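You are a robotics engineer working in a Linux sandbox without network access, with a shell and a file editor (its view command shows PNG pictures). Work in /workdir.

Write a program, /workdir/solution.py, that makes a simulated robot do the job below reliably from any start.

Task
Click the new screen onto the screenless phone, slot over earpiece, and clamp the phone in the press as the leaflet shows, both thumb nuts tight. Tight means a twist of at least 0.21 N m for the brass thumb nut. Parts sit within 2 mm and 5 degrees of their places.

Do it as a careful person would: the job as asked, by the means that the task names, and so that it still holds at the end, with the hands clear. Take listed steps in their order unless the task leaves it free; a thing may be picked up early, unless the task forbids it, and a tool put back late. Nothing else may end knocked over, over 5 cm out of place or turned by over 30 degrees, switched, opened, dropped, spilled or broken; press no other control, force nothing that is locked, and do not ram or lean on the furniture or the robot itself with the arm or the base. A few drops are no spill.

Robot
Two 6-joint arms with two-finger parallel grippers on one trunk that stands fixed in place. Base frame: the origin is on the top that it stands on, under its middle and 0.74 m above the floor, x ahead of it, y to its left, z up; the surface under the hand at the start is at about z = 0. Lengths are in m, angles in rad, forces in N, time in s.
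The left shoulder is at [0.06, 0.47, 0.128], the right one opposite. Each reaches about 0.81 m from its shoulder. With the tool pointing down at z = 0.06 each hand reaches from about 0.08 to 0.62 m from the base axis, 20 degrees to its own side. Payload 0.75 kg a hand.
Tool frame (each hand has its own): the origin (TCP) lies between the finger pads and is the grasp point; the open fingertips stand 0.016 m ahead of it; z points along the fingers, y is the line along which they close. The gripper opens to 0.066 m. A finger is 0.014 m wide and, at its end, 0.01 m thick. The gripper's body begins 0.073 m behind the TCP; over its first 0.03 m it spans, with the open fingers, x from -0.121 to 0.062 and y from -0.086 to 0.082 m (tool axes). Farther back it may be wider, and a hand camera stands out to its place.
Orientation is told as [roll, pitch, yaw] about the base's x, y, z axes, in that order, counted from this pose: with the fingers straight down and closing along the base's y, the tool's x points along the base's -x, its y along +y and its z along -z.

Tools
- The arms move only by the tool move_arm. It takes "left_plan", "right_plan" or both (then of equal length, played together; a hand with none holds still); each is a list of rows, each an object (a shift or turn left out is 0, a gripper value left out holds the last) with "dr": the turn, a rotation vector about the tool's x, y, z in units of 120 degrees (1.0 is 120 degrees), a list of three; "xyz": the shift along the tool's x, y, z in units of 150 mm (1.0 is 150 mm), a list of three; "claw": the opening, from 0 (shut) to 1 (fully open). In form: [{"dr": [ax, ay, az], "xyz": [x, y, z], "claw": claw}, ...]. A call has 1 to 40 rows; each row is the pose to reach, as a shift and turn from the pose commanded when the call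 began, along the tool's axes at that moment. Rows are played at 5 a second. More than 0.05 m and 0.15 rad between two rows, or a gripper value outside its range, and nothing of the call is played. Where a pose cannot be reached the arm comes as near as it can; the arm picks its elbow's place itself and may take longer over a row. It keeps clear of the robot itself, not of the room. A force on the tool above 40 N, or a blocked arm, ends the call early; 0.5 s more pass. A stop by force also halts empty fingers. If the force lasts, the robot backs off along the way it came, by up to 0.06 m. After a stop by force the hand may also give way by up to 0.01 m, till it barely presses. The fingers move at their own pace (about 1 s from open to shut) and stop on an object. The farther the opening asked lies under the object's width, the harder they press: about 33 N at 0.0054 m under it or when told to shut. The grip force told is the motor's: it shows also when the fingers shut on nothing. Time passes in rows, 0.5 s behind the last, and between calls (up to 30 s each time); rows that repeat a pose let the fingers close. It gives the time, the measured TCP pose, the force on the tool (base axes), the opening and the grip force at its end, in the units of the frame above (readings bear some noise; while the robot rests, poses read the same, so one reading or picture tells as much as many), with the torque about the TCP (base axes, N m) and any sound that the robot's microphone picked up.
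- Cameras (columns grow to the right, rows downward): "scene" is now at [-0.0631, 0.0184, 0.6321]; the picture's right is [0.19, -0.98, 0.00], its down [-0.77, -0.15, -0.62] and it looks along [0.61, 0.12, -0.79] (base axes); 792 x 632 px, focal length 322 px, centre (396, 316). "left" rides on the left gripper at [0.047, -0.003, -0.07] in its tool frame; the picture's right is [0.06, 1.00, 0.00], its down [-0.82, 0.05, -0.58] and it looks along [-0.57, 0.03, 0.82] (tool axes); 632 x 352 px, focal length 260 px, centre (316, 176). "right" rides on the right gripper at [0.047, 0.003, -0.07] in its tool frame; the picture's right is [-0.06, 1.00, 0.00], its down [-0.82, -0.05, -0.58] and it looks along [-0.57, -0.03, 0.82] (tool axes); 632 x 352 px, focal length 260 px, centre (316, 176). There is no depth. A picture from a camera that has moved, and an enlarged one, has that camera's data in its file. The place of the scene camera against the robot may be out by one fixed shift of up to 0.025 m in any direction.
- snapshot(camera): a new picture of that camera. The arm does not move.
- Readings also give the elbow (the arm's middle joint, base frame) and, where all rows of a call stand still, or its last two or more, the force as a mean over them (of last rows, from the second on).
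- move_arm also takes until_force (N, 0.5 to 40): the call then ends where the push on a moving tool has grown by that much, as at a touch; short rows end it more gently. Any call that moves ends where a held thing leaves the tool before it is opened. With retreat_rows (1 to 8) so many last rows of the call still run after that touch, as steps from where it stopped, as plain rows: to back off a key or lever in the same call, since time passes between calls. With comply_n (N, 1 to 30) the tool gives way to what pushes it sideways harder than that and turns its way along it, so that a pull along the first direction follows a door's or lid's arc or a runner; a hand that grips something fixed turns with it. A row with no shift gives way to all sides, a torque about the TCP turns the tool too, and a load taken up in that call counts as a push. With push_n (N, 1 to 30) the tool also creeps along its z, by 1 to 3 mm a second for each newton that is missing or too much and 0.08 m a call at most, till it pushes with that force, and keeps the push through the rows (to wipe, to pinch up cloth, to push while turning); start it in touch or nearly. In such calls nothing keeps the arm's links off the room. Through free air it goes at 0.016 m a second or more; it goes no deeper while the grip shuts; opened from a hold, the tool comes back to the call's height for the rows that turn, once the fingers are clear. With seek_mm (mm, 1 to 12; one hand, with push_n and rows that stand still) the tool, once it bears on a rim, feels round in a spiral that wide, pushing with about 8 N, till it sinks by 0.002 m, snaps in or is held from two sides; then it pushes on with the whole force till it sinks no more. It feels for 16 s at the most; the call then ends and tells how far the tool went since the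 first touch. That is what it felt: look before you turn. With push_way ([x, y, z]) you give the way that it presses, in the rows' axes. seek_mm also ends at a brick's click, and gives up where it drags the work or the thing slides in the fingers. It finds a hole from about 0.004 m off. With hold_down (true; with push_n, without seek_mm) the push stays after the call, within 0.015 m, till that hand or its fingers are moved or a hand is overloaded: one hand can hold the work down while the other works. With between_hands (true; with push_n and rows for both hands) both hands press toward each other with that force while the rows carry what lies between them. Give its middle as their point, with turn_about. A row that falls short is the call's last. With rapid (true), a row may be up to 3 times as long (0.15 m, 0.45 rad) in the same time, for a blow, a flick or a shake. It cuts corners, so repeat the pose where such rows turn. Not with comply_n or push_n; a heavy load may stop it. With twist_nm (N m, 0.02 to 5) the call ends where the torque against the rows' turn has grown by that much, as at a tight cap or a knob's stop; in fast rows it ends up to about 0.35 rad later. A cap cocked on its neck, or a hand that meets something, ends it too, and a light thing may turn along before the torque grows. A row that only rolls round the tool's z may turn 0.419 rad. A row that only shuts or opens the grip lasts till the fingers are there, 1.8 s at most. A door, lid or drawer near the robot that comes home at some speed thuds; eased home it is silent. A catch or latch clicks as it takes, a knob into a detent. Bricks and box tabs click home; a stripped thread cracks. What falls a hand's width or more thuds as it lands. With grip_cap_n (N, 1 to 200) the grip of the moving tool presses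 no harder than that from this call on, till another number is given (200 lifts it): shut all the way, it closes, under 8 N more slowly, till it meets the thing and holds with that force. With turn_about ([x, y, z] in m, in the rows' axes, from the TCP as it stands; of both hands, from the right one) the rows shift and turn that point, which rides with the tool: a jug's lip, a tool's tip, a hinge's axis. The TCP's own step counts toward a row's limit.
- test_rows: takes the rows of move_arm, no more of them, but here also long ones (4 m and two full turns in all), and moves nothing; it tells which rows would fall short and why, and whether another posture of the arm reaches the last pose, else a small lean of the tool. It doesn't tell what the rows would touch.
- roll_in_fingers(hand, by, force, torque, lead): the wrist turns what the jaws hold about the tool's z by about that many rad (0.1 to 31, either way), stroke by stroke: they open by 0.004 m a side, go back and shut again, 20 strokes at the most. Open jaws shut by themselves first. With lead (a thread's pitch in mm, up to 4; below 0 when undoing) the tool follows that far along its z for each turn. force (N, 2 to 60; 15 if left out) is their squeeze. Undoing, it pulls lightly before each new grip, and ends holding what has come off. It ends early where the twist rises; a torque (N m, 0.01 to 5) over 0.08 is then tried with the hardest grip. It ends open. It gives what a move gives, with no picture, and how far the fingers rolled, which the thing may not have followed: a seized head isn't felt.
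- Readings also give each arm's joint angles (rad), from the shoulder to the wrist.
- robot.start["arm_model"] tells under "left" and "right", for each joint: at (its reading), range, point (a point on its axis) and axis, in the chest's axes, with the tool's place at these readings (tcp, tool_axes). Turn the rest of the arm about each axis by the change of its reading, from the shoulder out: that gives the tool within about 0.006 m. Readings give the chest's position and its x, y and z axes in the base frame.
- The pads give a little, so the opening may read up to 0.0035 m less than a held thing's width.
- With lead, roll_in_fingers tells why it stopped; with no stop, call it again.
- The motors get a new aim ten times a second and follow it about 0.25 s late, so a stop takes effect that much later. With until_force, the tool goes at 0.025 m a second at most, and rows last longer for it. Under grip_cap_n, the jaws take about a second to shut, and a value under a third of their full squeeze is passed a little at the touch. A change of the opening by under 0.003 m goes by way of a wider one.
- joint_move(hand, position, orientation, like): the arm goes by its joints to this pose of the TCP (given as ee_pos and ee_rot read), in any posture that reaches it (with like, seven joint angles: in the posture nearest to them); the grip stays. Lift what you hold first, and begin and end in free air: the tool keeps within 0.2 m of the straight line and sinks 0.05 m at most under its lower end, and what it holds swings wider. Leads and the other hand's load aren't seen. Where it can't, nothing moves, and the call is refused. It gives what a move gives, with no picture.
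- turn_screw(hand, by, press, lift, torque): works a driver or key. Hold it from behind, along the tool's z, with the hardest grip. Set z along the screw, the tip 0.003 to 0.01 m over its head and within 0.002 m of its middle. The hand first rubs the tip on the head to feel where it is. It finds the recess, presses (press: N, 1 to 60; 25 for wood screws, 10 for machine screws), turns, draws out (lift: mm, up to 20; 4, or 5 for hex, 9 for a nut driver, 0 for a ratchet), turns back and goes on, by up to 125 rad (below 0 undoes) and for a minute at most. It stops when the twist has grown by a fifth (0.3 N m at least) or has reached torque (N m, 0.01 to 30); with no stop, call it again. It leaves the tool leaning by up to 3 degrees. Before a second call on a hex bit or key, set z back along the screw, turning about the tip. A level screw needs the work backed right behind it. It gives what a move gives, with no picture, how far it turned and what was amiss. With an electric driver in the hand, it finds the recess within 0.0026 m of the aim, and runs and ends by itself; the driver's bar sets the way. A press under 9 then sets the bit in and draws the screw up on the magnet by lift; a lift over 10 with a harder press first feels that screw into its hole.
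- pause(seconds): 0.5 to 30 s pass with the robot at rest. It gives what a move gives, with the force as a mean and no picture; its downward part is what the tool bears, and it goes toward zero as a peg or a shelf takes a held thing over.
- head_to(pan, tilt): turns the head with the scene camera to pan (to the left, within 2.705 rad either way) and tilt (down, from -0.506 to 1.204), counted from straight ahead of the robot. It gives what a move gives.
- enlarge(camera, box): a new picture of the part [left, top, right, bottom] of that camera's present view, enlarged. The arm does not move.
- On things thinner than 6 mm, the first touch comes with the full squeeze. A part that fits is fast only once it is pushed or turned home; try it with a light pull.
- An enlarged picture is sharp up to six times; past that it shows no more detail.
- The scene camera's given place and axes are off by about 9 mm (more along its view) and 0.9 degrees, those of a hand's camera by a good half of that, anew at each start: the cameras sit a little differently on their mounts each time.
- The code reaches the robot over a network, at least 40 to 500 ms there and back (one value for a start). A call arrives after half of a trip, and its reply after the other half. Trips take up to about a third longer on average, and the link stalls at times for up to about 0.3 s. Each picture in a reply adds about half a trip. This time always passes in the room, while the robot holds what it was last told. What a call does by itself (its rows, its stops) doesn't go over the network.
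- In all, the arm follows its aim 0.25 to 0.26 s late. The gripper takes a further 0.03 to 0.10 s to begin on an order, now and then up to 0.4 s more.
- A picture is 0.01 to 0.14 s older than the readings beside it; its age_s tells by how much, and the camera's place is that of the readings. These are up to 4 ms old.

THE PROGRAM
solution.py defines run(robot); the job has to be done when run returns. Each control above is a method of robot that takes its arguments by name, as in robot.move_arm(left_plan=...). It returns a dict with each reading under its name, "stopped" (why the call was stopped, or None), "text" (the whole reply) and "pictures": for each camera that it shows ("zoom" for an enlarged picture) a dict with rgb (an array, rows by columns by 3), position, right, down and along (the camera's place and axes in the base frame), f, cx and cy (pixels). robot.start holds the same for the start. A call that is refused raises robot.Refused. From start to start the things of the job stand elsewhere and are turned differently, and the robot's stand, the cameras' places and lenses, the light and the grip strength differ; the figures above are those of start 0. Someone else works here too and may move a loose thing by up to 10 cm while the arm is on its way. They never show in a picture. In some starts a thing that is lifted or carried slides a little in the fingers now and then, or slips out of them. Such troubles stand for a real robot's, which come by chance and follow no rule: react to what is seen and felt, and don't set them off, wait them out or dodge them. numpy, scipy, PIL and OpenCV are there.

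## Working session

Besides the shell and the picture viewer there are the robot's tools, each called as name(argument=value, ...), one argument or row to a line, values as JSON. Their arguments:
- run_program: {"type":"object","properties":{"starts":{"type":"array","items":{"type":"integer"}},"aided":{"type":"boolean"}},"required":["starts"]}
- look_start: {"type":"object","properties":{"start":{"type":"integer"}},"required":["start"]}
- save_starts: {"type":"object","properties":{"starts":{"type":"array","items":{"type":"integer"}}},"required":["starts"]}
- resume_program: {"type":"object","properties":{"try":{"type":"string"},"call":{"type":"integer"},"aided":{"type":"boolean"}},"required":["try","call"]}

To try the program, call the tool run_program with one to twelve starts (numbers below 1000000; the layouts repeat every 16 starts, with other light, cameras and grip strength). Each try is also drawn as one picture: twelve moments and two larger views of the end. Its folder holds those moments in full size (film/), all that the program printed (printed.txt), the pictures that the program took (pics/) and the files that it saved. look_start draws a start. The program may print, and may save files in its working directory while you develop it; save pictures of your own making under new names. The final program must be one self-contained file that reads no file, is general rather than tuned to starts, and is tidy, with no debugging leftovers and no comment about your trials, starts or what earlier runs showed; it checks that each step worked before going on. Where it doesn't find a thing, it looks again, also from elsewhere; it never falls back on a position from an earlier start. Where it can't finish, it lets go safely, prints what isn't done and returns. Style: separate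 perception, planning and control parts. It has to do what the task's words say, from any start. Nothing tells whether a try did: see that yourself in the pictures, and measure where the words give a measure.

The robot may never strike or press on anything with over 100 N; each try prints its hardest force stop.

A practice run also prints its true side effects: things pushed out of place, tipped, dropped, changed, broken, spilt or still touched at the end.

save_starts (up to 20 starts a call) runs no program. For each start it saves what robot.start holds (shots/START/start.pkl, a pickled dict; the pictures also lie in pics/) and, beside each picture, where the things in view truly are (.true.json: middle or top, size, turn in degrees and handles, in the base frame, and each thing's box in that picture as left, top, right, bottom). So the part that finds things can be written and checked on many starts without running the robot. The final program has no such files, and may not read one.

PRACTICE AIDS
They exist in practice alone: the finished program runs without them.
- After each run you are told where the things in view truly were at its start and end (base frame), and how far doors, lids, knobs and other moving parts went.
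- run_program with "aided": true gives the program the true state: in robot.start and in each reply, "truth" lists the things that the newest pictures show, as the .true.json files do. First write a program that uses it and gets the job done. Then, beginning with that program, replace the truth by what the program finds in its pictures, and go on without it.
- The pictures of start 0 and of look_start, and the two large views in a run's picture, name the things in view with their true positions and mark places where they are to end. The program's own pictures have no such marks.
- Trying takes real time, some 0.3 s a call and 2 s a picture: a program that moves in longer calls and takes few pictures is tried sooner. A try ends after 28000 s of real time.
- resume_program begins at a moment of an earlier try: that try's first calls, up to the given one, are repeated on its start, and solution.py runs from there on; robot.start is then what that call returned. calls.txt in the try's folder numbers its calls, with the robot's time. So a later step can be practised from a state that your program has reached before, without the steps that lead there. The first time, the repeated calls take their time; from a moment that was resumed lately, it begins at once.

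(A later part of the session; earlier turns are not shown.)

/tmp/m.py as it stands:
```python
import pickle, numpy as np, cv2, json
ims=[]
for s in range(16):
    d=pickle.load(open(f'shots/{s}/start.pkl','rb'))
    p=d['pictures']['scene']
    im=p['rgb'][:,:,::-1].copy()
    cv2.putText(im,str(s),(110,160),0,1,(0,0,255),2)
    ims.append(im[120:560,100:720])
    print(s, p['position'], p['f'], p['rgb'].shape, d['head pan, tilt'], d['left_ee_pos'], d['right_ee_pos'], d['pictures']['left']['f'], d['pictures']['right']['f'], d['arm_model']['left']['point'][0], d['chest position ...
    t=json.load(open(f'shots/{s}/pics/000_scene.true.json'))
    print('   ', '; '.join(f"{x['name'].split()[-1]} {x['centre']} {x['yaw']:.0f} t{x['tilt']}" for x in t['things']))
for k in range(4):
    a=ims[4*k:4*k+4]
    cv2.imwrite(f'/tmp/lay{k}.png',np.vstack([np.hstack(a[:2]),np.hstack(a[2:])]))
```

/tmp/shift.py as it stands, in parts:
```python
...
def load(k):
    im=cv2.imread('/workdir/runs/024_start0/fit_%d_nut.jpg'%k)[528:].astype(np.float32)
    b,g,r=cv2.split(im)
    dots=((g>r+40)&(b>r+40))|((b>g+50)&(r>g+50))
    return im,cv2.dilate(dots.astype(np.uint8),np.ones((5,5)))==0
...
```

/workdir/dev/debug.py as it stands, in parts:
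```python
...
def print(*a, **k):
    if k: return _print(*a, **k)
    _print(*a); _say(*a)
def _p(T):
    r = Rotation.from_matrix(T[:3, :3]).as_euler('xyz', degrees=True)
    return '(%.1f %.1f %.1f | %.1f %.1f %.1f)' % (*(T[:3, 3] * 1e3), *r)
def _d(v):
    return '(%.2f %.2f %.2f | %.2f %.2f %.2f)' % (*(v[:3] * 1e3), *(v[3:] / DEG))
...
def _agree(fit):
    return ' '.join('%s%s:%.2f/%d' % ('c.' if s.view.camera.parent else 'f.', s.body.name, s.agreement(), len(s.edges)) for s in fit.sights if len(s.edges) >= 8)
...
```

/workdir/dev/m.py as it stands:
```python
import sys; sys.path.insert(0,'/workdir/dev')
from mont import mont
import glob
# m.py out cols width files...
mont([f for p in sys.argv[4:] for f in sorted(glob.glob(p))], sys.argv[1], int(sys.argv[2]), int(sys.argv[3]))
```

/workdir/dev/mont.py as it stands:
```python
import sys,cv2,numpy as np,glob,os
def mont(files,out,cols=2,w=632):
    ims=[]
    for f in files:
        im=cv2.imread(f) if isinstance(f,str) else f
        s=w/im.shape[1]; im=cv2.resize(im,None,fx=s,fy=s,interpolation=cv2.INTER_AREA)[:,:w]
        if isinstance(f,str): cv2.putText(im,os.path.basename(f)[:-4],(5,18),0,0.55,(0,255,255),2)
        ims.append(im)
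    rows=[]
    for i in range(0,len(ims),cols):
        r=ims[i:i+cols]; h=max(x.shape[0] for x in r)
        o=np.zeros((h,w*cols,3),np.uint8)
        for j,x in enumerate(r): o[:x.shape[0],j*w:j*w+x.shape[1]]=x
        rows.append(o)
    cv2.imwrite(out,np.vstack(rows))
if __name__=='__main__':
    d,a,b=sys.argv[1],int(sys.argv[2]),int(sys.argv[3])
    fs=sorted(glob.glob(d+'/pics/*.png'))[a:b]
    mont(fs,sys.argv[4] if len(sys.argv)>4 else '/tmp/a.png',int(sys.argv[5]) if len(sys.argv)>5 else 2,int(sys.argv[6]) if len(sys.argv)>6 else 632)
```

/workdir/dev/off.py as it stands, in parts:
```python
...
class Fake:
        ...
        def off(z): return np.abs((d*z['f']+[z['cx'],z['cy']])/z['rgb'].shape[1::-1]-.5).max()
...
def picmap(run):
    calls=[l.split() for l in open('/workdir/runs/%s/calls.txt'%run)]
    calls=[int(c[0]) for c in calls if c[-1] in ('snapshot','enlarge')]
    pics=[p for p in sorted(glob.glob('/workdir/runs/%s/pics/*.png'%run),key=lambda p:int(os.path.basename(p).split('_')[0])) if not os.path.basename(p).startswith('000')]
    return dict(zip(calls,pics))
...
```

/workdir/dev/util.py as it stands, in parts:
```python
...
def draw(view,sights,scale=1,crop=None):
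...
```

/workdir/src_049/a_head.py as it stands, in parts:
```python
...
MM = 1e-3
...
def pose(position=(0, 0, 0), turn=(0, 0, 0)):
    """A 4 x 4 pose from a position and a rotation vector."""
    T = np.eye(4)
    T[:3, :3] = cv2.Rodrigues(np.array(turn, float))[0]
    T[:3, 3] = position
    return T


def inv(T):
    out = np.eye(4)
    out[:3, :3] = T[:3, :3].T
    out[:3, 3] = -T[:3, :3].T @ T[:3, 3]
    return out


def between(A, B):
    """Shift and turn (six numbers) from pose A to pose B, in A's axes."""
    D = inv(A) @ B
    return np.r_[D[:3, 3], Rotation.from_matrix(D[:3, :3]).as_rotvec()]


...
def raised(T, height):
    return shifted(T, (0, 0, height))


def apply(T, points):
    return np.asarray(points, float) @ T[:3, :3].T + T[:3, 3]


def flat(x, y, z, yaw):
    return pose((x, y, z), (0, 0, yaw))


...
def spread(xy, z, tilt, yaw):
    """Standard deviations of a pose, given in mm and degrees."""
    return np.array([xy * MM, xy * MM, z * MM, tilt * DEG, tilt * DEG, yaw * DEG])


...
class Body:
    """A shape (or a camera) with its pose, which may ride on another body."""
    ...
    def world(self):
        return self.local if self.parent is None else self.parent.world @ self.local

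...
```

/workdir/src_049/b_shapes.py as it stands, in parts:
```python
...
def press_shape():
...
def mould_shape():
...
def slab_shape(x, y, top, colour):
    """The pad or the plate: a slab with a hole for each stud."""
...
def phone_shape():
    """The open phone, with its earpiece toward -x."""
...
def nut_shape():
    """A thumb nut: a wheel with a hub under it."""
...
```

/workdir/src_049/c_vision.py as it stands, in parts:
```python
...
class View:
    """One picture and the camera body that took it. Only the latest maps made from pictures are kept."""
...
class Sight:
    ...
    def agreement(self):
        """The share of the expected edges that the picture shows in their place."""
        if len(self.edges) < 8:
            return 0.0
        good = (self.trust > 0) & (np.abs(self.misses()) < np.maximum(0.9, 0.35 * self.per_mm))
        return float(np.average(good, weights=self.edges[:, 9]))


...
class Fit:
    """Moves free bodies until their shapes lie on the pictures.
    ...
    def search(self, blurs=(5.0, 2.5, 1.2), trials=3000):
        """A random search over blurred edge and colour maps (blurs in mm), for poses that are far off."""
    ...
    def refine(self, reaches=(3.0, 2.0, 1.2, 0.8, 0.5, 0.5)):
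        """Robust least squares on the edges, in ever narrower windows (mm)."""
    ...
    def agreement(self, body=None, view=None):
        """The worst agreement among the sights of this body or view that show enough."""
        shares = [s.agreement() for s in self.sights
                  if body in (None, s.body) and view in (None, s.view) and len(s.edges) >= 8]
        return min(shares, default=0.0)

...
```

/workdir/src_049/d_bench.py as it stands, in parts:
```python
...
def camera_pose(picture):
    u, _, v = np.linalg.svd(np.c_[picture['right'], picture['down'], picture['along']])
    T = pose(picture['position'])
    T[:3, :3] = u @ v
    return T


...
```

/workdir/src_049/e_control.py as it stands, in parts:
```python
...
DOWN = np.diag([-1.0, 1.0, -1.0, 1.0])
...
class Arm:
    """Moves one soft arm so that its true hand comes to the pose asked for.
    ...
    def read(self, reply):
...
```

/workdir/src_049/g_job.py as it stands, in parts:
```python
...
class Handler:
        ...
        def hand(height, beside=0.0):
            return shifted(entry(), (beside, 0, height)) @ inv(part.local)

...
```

View /workdir/runs/052_start230/film.png

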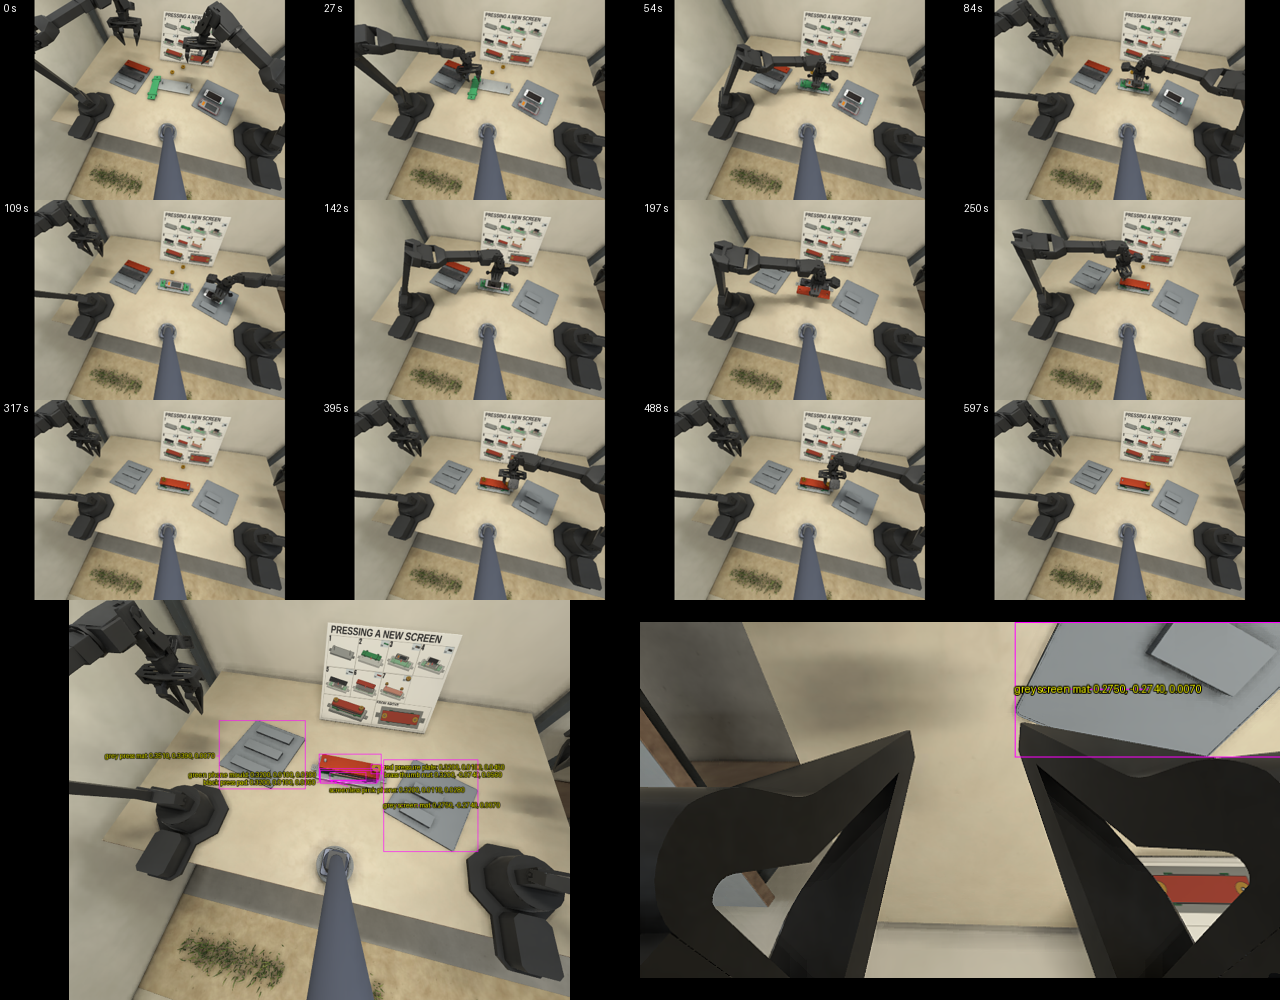

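```bash
cd /workdir; grep -hE "(snapshot|enlarge|joint_move) stopped" runs/0[34]*/log.txt | cut -c1-150 | awk '{$1="";$2="";print}' | sort | uniq -c | sort -rn | head; cat > /tmp/ang.py <<'EOF'
import glob,re
import numpy as np
for f in sorted(glob.glob('/workdir/runs/04[4-7]_*/log.txt')):
    L=open(f).read().split('=== step 8')
    if len(L)<2: continue
    tot={0:0,1:0}; first={}; w=[]; seq=[]; zs={0:[],1:[]}; z=None
    for l in L[1].split('\n'):
        m=re.search(r'twist (\S+) wound (\S+)',l)
        if m: w.append((float(m[1]),float(m[2])))
        m=re.search(r'take_hold.* at \(\S+ \S+ (\S+)',l)
        if m: z=float(m[1])
        m=re.search(r'TURN (\d) \((\S+),.*\) (\S+) (\w)',l)
        if m and w:
            k=int(m[1]); a=w[-1][1]+float(m[2])/2; tot[k]+=a; w=[]; zs[k].append(z)
            if float(m[3])>.17 and not first: first=dict(tot)
    rd=[float(x) for x in re.findall(r'roll_to/spin/run_down 1[12] rows; at \(\S+ \S+ (\S+)',L[0])]
    print(f.split('/')[-2],'tot %.1f %.1f'%(tot[0],tot[1]),'first',' '.join('%.1f'%v for v in first.values()),'| tight z %.1f..%.1f'%(min(zs[0]+zs[1]),max(zs[0]+zs[1])),'| rundown z %.1f..%.1f'%(min(rd),max(rd)), len(rd))
EOF
python3 /tmp/ang.py
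```

```text
044_start105 tot 4.5 4.8 first 3.6 4.5 | tight z 65.3..70.5 | rundown z 67.9..70.0 30
044_start106 tot 5.0 4.4 first 4.7 3.9 | tight z 68.9..71.6 | rundown z 69.2..71.8 30
044_start107 tot 4.6 4.8 first 3.6 4.5 | tight z 68.5..70.7 | rundown z 68.5..71.1 30
044_start109 tot 5.0 5.4 first 4.6 5.2 | tight z 68.5..71.3 | rundown z 68.7..70.5 30
044_start110 tot 4.3 4.9 first 3.6 4.5 | tight z 68.7..70.1 | rundown z 66.6..69.4 30
044_start111 tot 9.9 4.6 first 9.6 3.9 | tight z 68.2..72.3 | rundown z 67.9..70.5 30
044_start118 tot 6.4 5.6 first 5.6 5.4 | tight z 68.4..70.1 | rundown z 68.0..69.6 30
044_start119 tot 5.7 5.4 first 5.5 4.7 | tight z 68.9..70.9 | rundown z 68.8..70.4 30
045_start208 tot 5.6 5.9 first 4.3 5.0 | tight z 68.7..69.9 | rundown z 67.6..69.7 30
045_start209 tot 4.5 4.7 first 3.6 4.1 | tight z 68.4..70.2 | rundown z 67.8..69.0 30
045_start210 tot 5.1 5.2 first 4.8 5.0 | tight z 68.3..71.3 | rundown z 68.0..72.1 30
045_start211 tot 4.2 4.6 first 3.6 4.4 | tight z 68.4..70.3 | rundown z 68.0..69.7 30
045_start212 tot 6.1 5.5 first 5.6 4.7 | tight z 69.3..71.8 | rundown z 68.4..70.2 30
045_start213 tot 5.9 5.3 first 5.4 4.7 | tight z 69.0..71.1 | rundown z 68.3..69.4 30
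045_start222 tot 4.9 4.5 first 4.7 3.9 | tight z 68.3..70.2 | rundown z 67.5..69.6 30
045_start228 tot 4.9 4.6 first 4.6 3.9 | tight z 69.5..73.9 | rundown z 69.4..74.5 30
046_start230 tot 4.8 4.6 first 3.6 4.3 | tight z 68.5..69.5 | rundown z 67.2..69.3 30
046_start231 tot 5.5 5.3 first 4.3 5.1 | tight z 68.9..72.6 | rundown z 67.5..69.0 30
046_start232 tot 4.8 4.7 first 4.6 3.9 | tight z 68.0..70.5 | rundown z 67.8..69.9 30
046_start233 tot 6.0 5.0 first 5.7 4.7 | tight z 68.5..70.6 | rundown z 67.5..69.8 30
046_start234 tot 5.1 4.6 first 4.5 3.9 | tight z 67.0..70.4 | rundown z 68.3..71.7 30
046_start235 tot 4.0 4.5 first 3.8 4.3 | tight z 68.8..69.9 | rundown z 67.1..68.7 30
046_start236 tot 5.0 4.2 first 4.5 3.9 | tight z 67.9..69.8 | rundown z 67.6..70.3 30
046_start237 tot 6.0 5.0 first 5.7 4.0 | tight z 68.3..71.0 | rundown z 67.9..69.5 30
046_start239 tot 5.2 4.5 first 4.8 3.9 | tight z 68.8..70.0 | rundown z 67.7..70.2 30
046_start243 tot 4.8 4.7 first 4.5 4.0 | tight z 67.6..69.5 | rundown z 67.6..70.0 30
047_start304 tot 5.0 4.8 first 4.5 3.9 | tight z 69.3..71.3 | rundown z 69.1..71.1 30
047_start306 tot 4.6 4.5 first 3.6 4.2 | tight z 69.0..70.8 | rundown z 69.4..72.3 30
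047_start307 tot 5.1 5.0 first 3.6 4.1 | tight z 68.7..70.9 | rundown z 67.8..70.3 30
047_start308 tot 4.8 4.9 first 4.6 4.0 | tight z 68.9..70.5 | rundown z 68.7..69.6 30
047_start309 tot 5.5 5.5 first 4.1 5.2 | tight z 67.8..70.0 | rundown z 67.4..69.6 30
047_start310 tot 5.7 5.8 first 4.3 5.3 | tight z 68.9..71.1 | rundown z 68.1..69.8 30
047_start314 tot 5.8 5.5 first 4.3 5.2 | tight z 68.6..70.9 | rundown z 67.9..70.7 30
047_start316 tot 4.8 5.1 first 3.6 4.5 | tight z 68.2..70.5 | rundown z 67.1..69.7 30
047_start318 tot 5.5 5.1 first 5.0 4.3 | tight z 68.6..71.8 | rundown z 67.4..68.6 30
```

```bash
cd /workdir; P=runs/049_start407/pics; python3 dev/m.py /tmp/a.png 4 480 $P/183_left.png $P/186_left.png $P/187_zoom.png $P/189_left.png $P/190_zoom.png $P/192_left.png $P/193_zoom.png $P/195_left.png $P/196_zoom.png $P/198_left.png $P/199_zoom.png $P/205_left.png $P/206_zoom.png $P/224_left.png $P/225_zoom.png $P/256_left.png $P/257_zoom.png $P/264_zoom.png $P/328_left.png $P/329_zoom.png
```

```text
(no output)
```

View /tmp/a.png

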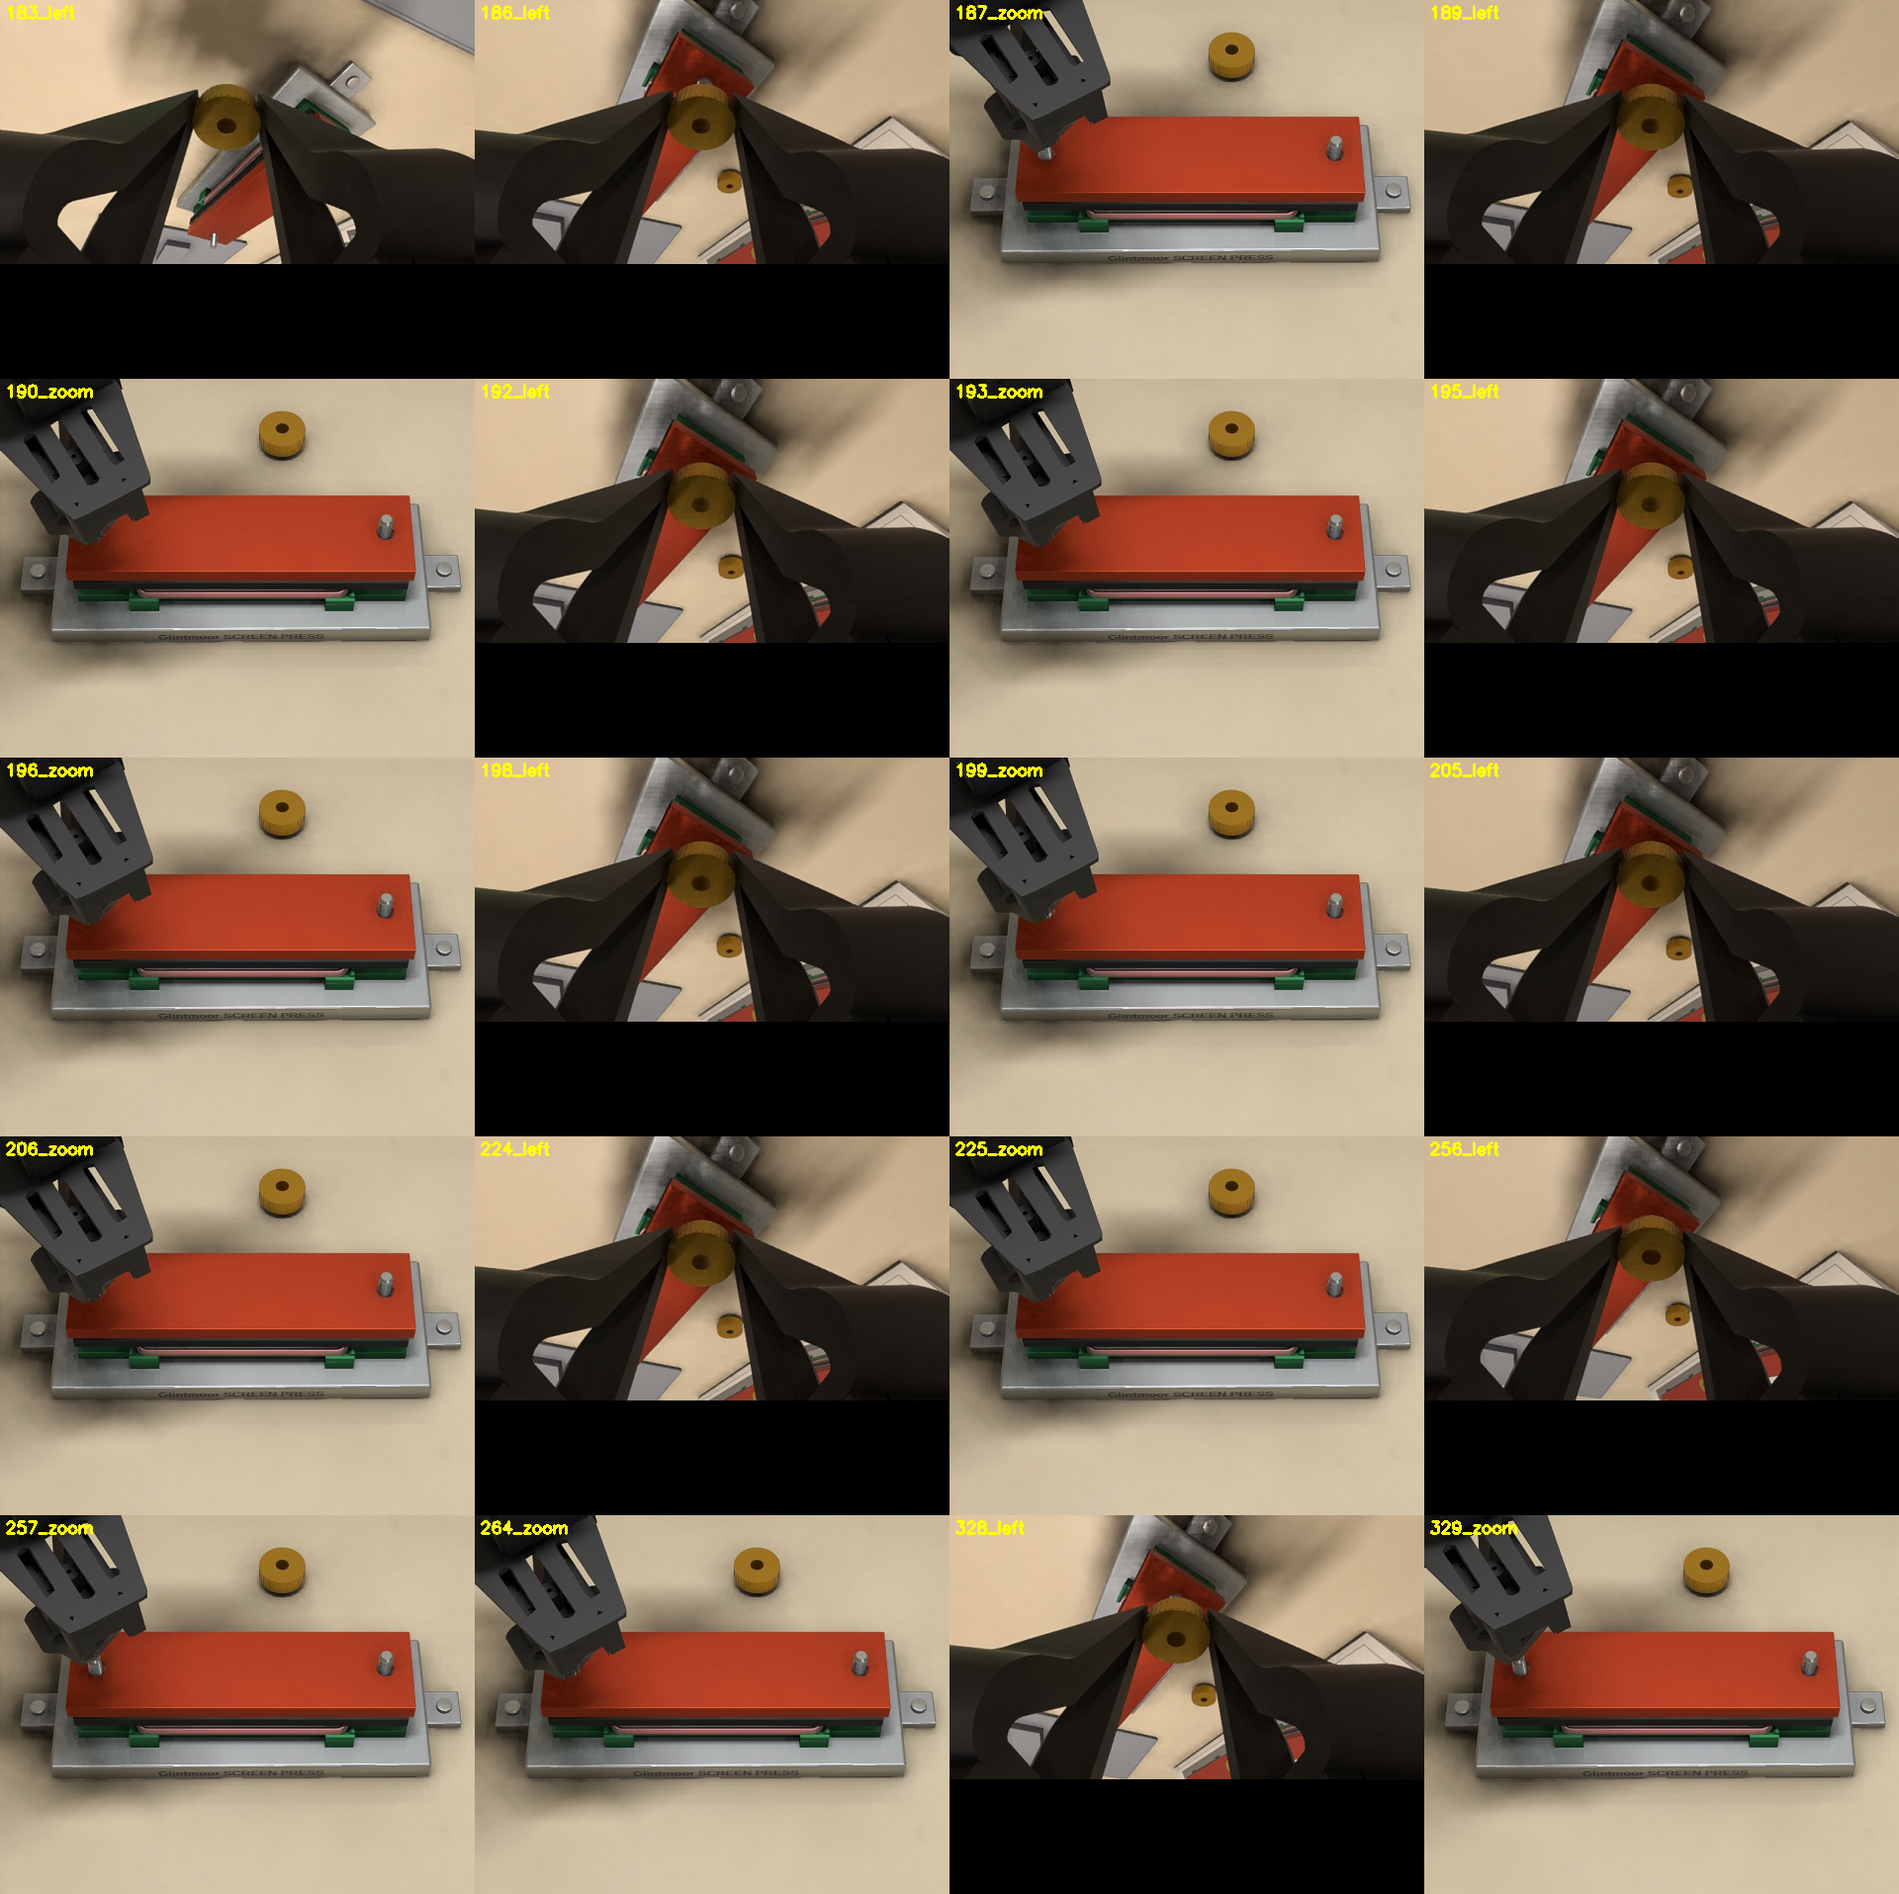

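```bash
cd /workdir; cat > /tmp/nutfit.py <<'EOF'
exec(open('/workdir/dev/off.py').read())
import sys
run=sys.argv[1]; px,py=float(sys.argv[2]),float(sys.argv[3]); lo,hi=int(sys.argv[4]),int(sys.argv[5])
m=picmap(run)
press=Body('press',press_shape(),flat(px,py,0,np.pi/2)); F=flat(px,py,0,-np.pi/2)
parts={'mould':(mould_shape(),14),'phone':(phone_shape(),22),'pad':(slab_shape(96.9,28,8,'dark'),29.5),'plate':(slab_shape(99.85,27.05,10,'red'),37.5)}
B={k:Body(k,s,raised(F,z*MM)) for k,(s,z) in parts.items()}
below=[press]+list(B.values())
class R: pass
r=R(); r.start=pickle.load(open('/workdir/shots/%s/start.pkl'%run.split('start')[1],'rb'))
arms={s:Arm(r,s,[]) for s in ('left','right')}
for a in arms.values(): print(a.side,'mount',_d(between(a.mount,a.camera.local)))
ims=[]
for c,p in m.items():
    if lo<=c<=hi and ('left' in p or 'right' in p) and 'zoom' in m.get(c+1,''):
        a=arms['left' if 'left' in p else 'right']; pic=load(p); read=camera_pose(pic)@inv(a.mount); a.hand.local=read.copy()
        for k,bl in zip((-1,1),a.blades): bl.local=pose((0,k*14.5*MM,0))
        v=View(pic,a.camera); nut=Body('nut',nut_shape(),pose((0,0,17.8*MM))@DOWN,a.hand)
        bl=below+[nut]+a.bulk
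        f=Fit([(v,nut)],{nut:spread(3.5,3.5,5,.01)},bl).search((5,2.5,1.2)).refine()
        res=[]
        for sig in (spread(7,6,2,2),spread(10,8,3,3)):
            a.hand.local=read.copy()
            g=Fit([(v,b) for b in below],{a.hand:sig},bl).search((6,3,1.5)).refine().refine((2,1.2,.8,.5,.5))
            res.append('%s err %s %s'%(np.round(apply(inv(press.world),nut.world[:3,3])*1e3,1),_d(between(read,a.hand.world)),_agree(g)))
        print(c,'read',np.round(apply(inv(press.world)@read,nut.local[:3,3])*1e3,1),'inhand',_p(DOWN@nut.local),'%.2f'%f.agreement()); print('     ',res[0]); print('     ',res[1])
        cv2.imwrite('/tmp/nf_%d.png'%c,draw(v,g.sights+f.sights,2))
EOF
python3 /tmp/nutfit.py 049_start407 0.32 0.01 157 305 2>&1 | cut -c1-200
```

```text
left mount (4.21 0.84 -0.18 | -0.07 0.03 0.09)
right mount (1.58 -6.85 6.91 | -0.18 -0.35 -0.43)
157 read [83.   1.8 75. ] inhand (0.3 -0.1 -17.6 | -0.3 4.5 -0.0) 0.94
      [84.8  0.5 75.3] err (0.79 2.07 -0.39 | 0.46 0.55 -1.02) c.press:0.91/63 c.mould:0.15/27 c.plate:0.84/61
      [84.3  2.  73.9] err (1.50 -0.06 1.05 | -1.53 -0.36 -1.45) c.press:0.85/62 c.mould:0.51/28 c.pad:0.74/13 c.plate:0.95/60
160 read [85.   1.6 63. ] inhand (0.4 -0.1 -17.7 | -0.3 4.3 -0.0) 0.98
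      [83.2  1.3 63.5] err (-2.54 -1.29 -0.30 | -2.06 2.38 -2.10) c.press:0.63/45 c.mould:0.87/28 c.pad:0.83/11 c.plate:0.95/54
      [83.2  1.3 63.7] err (-2.58 -1.26 -0.53 | -2.07 2.54 -2.12) c.press:0.66/45 c.mould:0.89/27 c.pad:0.83/11 c.plate:0.93/54
163 read [84.8  2.  61.4] inhand (0.4 -0.1 -17.5 | -0.5 3.9 -0.0) 0.97
      [83.2  1.5 62.3] err (-2.52 -0.89 -0.70 | -1.84 2.55 -2.07) c.press:0.66/46 c.mould:0.89/27 c.pad:0.95/11 c.plate:0.92/51
      [86.5  1.3 61.3] err (1.14 1.43 -0.07 | 0.18 -0.04 -0.80) c.press:0.80/45 c.mould:0.30/28 c.pad:1.00/10 c.plate:0.89/52
166 read [84.6  1.9 61.4] inhand (0.4 -0.1 -17.6 | -0.4 3.9 -0.0) 0.98
      [83.   1.5 61.5] err (-2.07 -1.01 0.05 | -1.78 1.60 -1.83) c.press:0.67/45 c.mould:0.33/27 c.pad:1.00/11 c.plate:0.92/52
      [83.6  2.8 63. ] err (-0.69 -1.82 -1.53 | -1.76 0.35 -1.27) c.press:0.78/45 c.mould:0.19/32 c.pad:0.95/11 c.plate:0.88/53
169 read [86.8  1.9 63.3] inhand (0.3 -0.1 -17.5 | -0.4 4.0 -0.0) 0.97
      [85.2  1.4 64.7] err (-2.59 -0.92 -1.19 | -1.96 2.71 -2.01) c.press:0.68/47 c.mould:0.96/27 c.pad:0.83/11 c.plate:0.97/51
      [85.2  1.4 64.7] err (-2.59 -0.98 -1.17 | -2.02 2.71 -2.02) c.press:0.60/47 c.mould:0.98/27 c.pad:0.83/11 c.plate:0.97/51
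172 read [86.5  1.6 61.5] inhand (0.3 -0.1 -17.5 | -0.5 4.0 -0.0) 0.98
      [85.   1.3 62.4] err (-2.35 -1.10 -0.80 | -2.09 2.54 -2.09) c.press:0.65/46 c.mould:0.96/27 c.pad:0.95/11 c.plate:0.96/50
      [85.   1.3 62.5] err (-2.36 -1.09 -0.87 | -2.09 2.57 -2.09) c.press:0.62/46 c.mould:0.96/27 c.pad:0.95/11 c.plate:0.96/50
175 read [86.4  1.5 61.6] inhand (0.3 -0.1 -17.5 | -0.5 4.0 -0.0) 0.98
      [84.9  0.8 62.6] err (-2.57 -0.59 -0.80 | -1.59 2.82 -1.96) c.press:0.73/65 c.mould:0.94/27 c.pad:0.95/11 c.plate:0.97/50
      [84.8  1.3 62.1] err (-2.23 -1.34 -0.41 | -2.33 2.37 -2.14) c.press:0.70/46 c.mould:0.94/27 c.pad:0.83/11 c.plate:0.93/50
178 read [86.2  1.5 64. ] inhand (0.3 -0.1 -17.5 | -0.5 4.0 -0.0) 0.97
      [88.1  0.9 63.8] err (1.38 1.50 0.14 | 0.15 -0.05 -0.82) c.press:0.89/46 c.mould:0.35/28 c.pad:0.88/11 c.plate:0.98/53
      [84.6  0.9 64.8] err (-2.66 -0.65 -0.58 | -1.53 2.88 -2.04) c.press:0.69/64 c.mould:0.98/27 c.pad:0.83/11 c.plate:0.92/51
181 read [86.4  1.5 61.4] inhand (0.3 -0.1 -17.5 | -0.5 3.9 -0.0) 0.98
      [88.   0.5 61.3] err (0.80 1.76 -0.01 | 0.67 0.34 -0.86) c.press:0.86/65 c.mould:0.46/27 c.plate:0.93/47
      [84.9  0.9 62.9] err (-2.70 -0.69 -1.34 | -1.66 3.02 -1.97) c.press:0.68/65 c.mould:0.98/27 c.pad:0.95/11 c.plate:0.92/50
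184 read [86.   1.4 61.5] inhand (0.2 -0.1 -17.4 | -0.6 4.0 -0.0) 0.98
      [87.7  0.6 61.4] err (1.08 1.63 0.03 | 0.24 0.07 -0.84) c.press:0.86/46 c.mould:0.38/27 c.plate:0.95/52
      [84.5  1.  62.5] err (-2.42 -0.85 -0.87 | -2.00 2.66 -2.07) c.press:0.65/46 c.mould:0.94/27 c.pad:0.95/11 c.plate:0.98/50
187 read [85.8  1.3 63.4] inhand (0.3 -0.1 -17.5 | -0.5 4.0 -0.0) 0.97
      [84.3  0.8 64.8] err (-2.47 -0.84 -1.14 | -1.88 2.84 -1.95) c.press:0.70/64 c.mould:0.94/27 c.pad:0.83/11 c.plate:0.91/51
      [84.3  0.8 64.8] err (-2.49 -0.86 -1.16 | -1.90 2.86 -1.96) c.press:0.70/64 c.mould:0.94/27 c.pad:0.83/11 c.plate:0.96/51
190 read [86.1  1.3 61.3] inhand (0.2 -0.1 -17.5 | -0.5 4.0 -0.0) 0.97
      [84.5  1.  62.4] err (-2.46 -1.17 -0.95 | -2.03 2.54 -2.07) c.press:0.64/46 c.mould:0.93/27 c.pad:0.95/11 c.plate:0.98/50
      [84.5  1.  62.4] err (-2.47 -1.19 -0.94 | -2.06 2.55 -2.08) c.press:0.64/46 c.mould:0.91/27 c.pad:0.95/11 c.plate:0.98/50
193 read [85.8  1.2 61.5] inhand (0.2 -0.1 -17.4 | -0.5 4.0 -0.0) 0.97
      [84.3  0.9 62.5] err (-2.36 -1.01 -0.81 | -2.05 2.59 -2.05) c.press:0.66/46 c.mould:0.96/27 c.pad:0.95/11 c.plate:0.98/50
      [84.3  0.9 62.4] err (-2.35 -1.05 -0.71 | -2.06 2.55 -2.07) c.press:0.64/46 c.mould:0.94/27 c.pad:0.95/11 c.plate:0.96/50
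206 read [-68.  171.2  39.3] inhand (-15.0 -2.1 -29.7 | 0.3 -6.6 -0.0) 0.42
      [-69.5 175.9  44.1] err (1.85 -3.40 -3.64 | -1.13 5.01 6.12) c.press:0.89/52 c.mould:0.92/31 c.phone:0.00/13 c.pad:0.76/21 c.plate:0.86/39
      [-69.2 175.8  44.3] err (1.68 -3.07 -3.83 | -1.06 5.11 6.24) c.press:0.90/52 c.mould:0.92/31 c.phone:0.00/13 c.pad:0.76/21 c.plate:0.86/39
222 read [86.9  1.6 74.5] inhand (-0.9 -0.1 -20.2 | -0.5 4.8 -0.0) 0.96
      [88.9  0.5 74.8] err (0.91 2.16 -0.39 | 0.53 0.48 -0.95) c.press:0.97/64 c.mould:0.39/28 c.pad:0.70/13 c.plate:0.86/58
      [88.3  2.  73.3] err (1.59 -0.19 1.04 | -1.48 -0.35 -1.46) c.press:0.93/63 c.mould:0.65/29 c.pad:0.74/13 c.plate:0.98/54
226 read [85.6  2.2 63.9] inhand (-1.0 -0.1 -20.2 | -0.4 4.8 -0.0) 0.97
      [83.8  1.6 64.5] err (-2.87 -0.81 -0.37 | -1.61 2.80 -2.00) c.press:0.74/64 c.mould:0.94/27 c.pad:0.85/13 c.plate:0.92/53
      [83.8  1.6 64.6] err (-2.88 -0.83 -0.39 | -1.63 2.82 -2.01) c.press:0.72/64 c.mould:0.96/27 c.pad:0.96/13 c.plate:0.92/53
229 read [85.5  2.3 61.4] inhand (-0.9 -0.1 -20.1 | -0.4 4.7 -0.0) 0.94
      [84.1  2.1 62.3] err (-2.30 -1.12 -0.61 | -2.12 2.41 -2.05) c.press:0.69/45 c.mould:0.94/28 c.pad:0.95/11 c.plate:0.91/52
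      [84.1  2.1 62.3] err (-2.32 -1.13 -0.60 | -2.14 2.43 -2.05) c.press:0.69/45 c.mould:0.94/28 c.pad:0.95/11 c.plate:0.91/52
232 read [85.6  2.1 61.4] inhand (-0.9 -0.1 -20.1 | -0.5 4.7 -0.0) 0.95
      [84.   1.8 62.6] err (-2.57 -1.12 -0.94 | -2.00 2.64 -2.00) c.press:0.66/45 c.mould:0.98/27 c.pad:0.95/11 c.plate:0.92/52
      [87.2  1.5 61.2] err (1.07 1.47 0.07 | 0.30 0.03 -0.88) c.press:0.87/45 c.mould:0.35/28 c.pad:0.88/11 c.plate:0.94/53
235 read [86.3  1.2 63.8] inhand (-0.9 -0.1 -20.1 | -0.4 4.7 -0.0) 0.95
      [87.8  0.5 63.9] err (1.03 1.37 -0.17 | 0.17 0.21 -0.83) c.press:0.98/63 c.mould:0.40/28 c.pad:0.88/11 c.plate:0.88/53
      [84.6  0.8 64.7] err (-2.69 -1.09 -0.63 | -1.89 2.77 -1.94) c.press:0.75/63 c.mould:0.98/27 c.pad:0.96/13 c.plate:0.90/52
238 read [86.1  1.2 61.5] inhand (-0.9 -0.1 -20.1 | -0.5 4.7 -0.0) 0.95
      [84.7  0.6 62.4] err (-2.56 -0.69 -0.56 | -1.63 2.82 -2.01) c.press:0.68/64 c.mould:0.96/27 c.pad:0.95/11 c.plate:0.94/52
      [84.7  0.7 62.4] err (-2.57 -0.73 -0.64 | -1.69 2.84 -2.00) c.press:0.74/64 c.mould:0.96/27 c.pad:0.95/11 c.plate:0.94/52
241 read [85.9  1.  61.6] inhand (-0.9 -0.0 -20.1 | -0.4 4.7 -0.0) 0.95
      [88.1  0.6 61.4] err (2.46 1.79 -0.01 | 1.10 -1.90 0.10) c.press:0.53/42 c.mould:0.77/28 c.pad:0.70/19 c.plate:0.77/54
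      [87.6  0.2 61.5] err (1.06 1.63 -0.00 | 0.29 0.27 -0.86) c.press:0.94/63 c.mould:0.27/28 c.pad:0.88/11 c.plate:0.91/54
244 read [86.   1.8 63.4] inhand (-0.9 -0.1 -20.1 | -0.4 4.7 -0.0) 0.97
      [87.5  0.9 63.3] err (0.88 1.58 0.01 | 0.23 0.18 -0.82) c.press:0.94/63 c.mould:0.35/28 c.pad:0.88/11 c.plate:0.89/54
      [87.5  0.9 63.3] err (0.88 1.58 0.01 | 0.23 0.19 -0.82) c.press:0.94/63 c.mould:0.35/28 c.pad:0.88/11 c.plate:0.89/54
247 read [86.   1.5 61.4] inhand (-0.9 -0.0 -20.1 | -0.4 4.7 -0.0) 0.94
      [84.4  0.7 62.1] err (-2.40 -0.10 -0.37 | -0.35 1.48 -1.39) c.press:0.81/60 c.mould:0.09/27 c.pad:0.84/12 c.plate:0.92/53
      [84.3  0.9 62.6] err (-2.91 -0.85 -0.88 | -1.83 2.86 -1.95) c.press:0.73/64 c.mould:0.96/27 c.pad:0.95/11 c.plate:0.94/52
250 read [85.7  1.3 61.5] inhand (-1.0 -0.1 -20.1 | -0.4 4.7 -0.0) 0.95
      [83.9  0.6 61.7] err (-2.91 -0.66 0.16 | -1.43 2.78 -2.18) c.press:0.71/63 c.mould:0.91/27 c.pad:0.96/12 c.plate:0.92/53
      [87.2  0.4 61.3] err (0.88 1.70 0.11 | 0.37 0.13 -0.78) c.press:0.94/63 c.mould:0.30/28 c.plate:0.94/54
253 read [85.4  1.8 64.6] inhand (-0.9 -0.1 -20.2 | -0.3 4.6 -0.0) 1.00
      [83.9  1.6 64.7] err (-2.35 -1.24 0.16 | -2.00 2.64 -1.99) c.press:0.73/63 c.mould:0.94/27 c.pad:0.96/13 c.plate:0.86/54
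      [83.9  1.6 64.7] err (-2.37 -1.27 0.16 | -2.03 2.66 -2.00) c.press:0.73/63 c.mould:0.94/27 c.pad:0.96/13 c.plate:0.84/54
257 read [86.5  0.6 64.8] inhand (-0.9 -0.1 -20.1 | -0.4 4.7 -0.0) 0.95
      [84.4  0.4 65.2] err (-2.89 -1.70 -0.03 | -2.40 2.64 -1.91) c.press:0.78/61 c.mould:0.98/27 c.pad:0.85/13 c.plate:0.83/53
      [84.4  0.5 65.1] err (-2.89 -1.72 0.02 | -2.40 2.62 -1.91) c.press:0.78/61 c.mould:0.98/27 c.pad:0.85/13 c.plate:0.81/53
260 read [86.5  0.4 61.4] inhand (-0.9 -0.0 -20.2 | -0.2 4.6 -0.0) 0.97
      [88.2 -0.  61.1] err (1.40 1.20 0.18 | 0.08 -0.09 -0.74) c.press:0.91/63 c.mould:0.30/28 c.plate:0.94/50
      [84.8  0.2 62. ] err (-2.59 -1.34 -0.35 | -2.11 2.76 -1.97) c.press:0.75/64 c.mould:0.98/27 c.pad:0.88/11 c.plate:0.85/52
263 read [86.4  0.3 61.4] inhand (-0.9 -0.0 -20.1 | -0.3 4.6 -0.0) 0.95
      [88.1 -0.1 60.7] err (1.98 1.42 0.56 | 0.83 -1.76 0.11) c.press:0.73/61 c.mould:0.67/28 c.pad:0.67/14 c.plate:0.76/50
      [88.1 -0.1 61.2] err (1.35 1.16 0.09 | 0.02 -0.07 -0.74) c.press:0.91/63 c.mould:0.27/28 c.plate:0.89/50
276 read [-64.4 168.3  32.9] inhand (-12.2 1.3 -34.5 | -1.2 -12.7 0.1) 0.37
      [-66.3 173.1  36.9] err (1.94 -3.59 -3.16 | -0.98 4.91 6.18) c.press:0.86/52 c.mould:0.70/31 c.phone:0.00/13 c.pad:0.72/21 c.plate:0.80/40
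      [-66.  173.   37.2] err (1.75 -3.25 -3.39 | -0.91 5.03 6.30) c.press:0.86/52 c.mould:0.70/31 c.phone:0.00/13 c.pad:0.72/21 c.plate:0.82/40
290 read [86.3  0.8 75.9] inhand (-0.2 -0.0 -18.4 | -0.0 4.7 -0.0) 0.94
      [84.5  0.8 77.3] err (-2.53 -1.55 -1.22 | -2.09 2.53 -1.98) c.press:0.63/65 c.mould:0.94/27 c.pad:0.96/14 c.plate:0.77/62
      [87.4  1.  74.4] err (1.20 -0.07 1.36 | -1.21 -0.07 -1.41) c.press:0.87/63 c.mould:0.72/28 c.pad:0.74/13 c.plate:0.84/58
293 read [83.7  1.5 65.1] inhand (-0.2 -0.0 -18.4 | 0.0 4.7 0.0) 0.95
      [82.4  0.9 65.2] err (-2.23 -0.67 0.05 | -1.79 2.44 -1.96) c.press:0.75/62 c.mould:0.98/27 c.pad:0.96/13 c.plate:0.76/56
      [85.6  0.7 65. ] err (1.27 1.65 -0.02 | 0.09 0.12 -0.81) c.press:0.92/62 c.mould:0.29/28 c.pad:0.88/11 c.plate:0.98/52
297 read [82.7  2.  65.6] inhand (-0.3 -0.0 -18.3 | -0.1 4.7 -0.0) 0.96
      [84.4  1.1 65.3] err (1.03 1.62 0.18 | 0.14 0.15 -0.83) c.press:0.89/61 c.mould:0.41/28 c.pad:0.85/13 c.plate:0.99/55
      [84.4  1.1 65.3] err (1.03 1.63 0.18 | 0.14 0.16 -0.83) c.press:0.89/61 c.mould:0.39/28 c.pad:0.85/13 c.plate:0.99/55
300 read [82.9  1.7 55.2] inhand (0.1 -0.0 -18.6 | -0.2 3.9 -0.0) 0.95
      [84.5  0.8 55.1] err (0.92 1.73 0.06 | 0.31 -0.04 -0.78) c.press:0.81/45 c.mould:0.48/27 c.plate:0.92/52
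      [84.5  0.8 55.1] err (0.92 1.74 0.06 | 0.31 -0.04 -0.77) c.press:0.81/45 c.mould:0.48/27 c.plate:0.92/52
304 read [83.   2.1 56.1] inhand (-1.4 0.1 -51.7 | 0.0 4.7 -0.0) 0.93
      [83.5  1.9 56.5] err (-1.14 -1.31 -0.30 | -2.00 1.56 -1.94) c.press:0.68/73 c.mould:0.84/28 c.pad:0.97/16 c.plate:1.00/61
      [85.8  1.7 56.3] err (2.62 1.58 -0.38 | -0.16 -0.43 -1.05) c.press:0.89/73 c.mould:0.09/27 c.pad:0.65/15 c.plate:0.96/62
```

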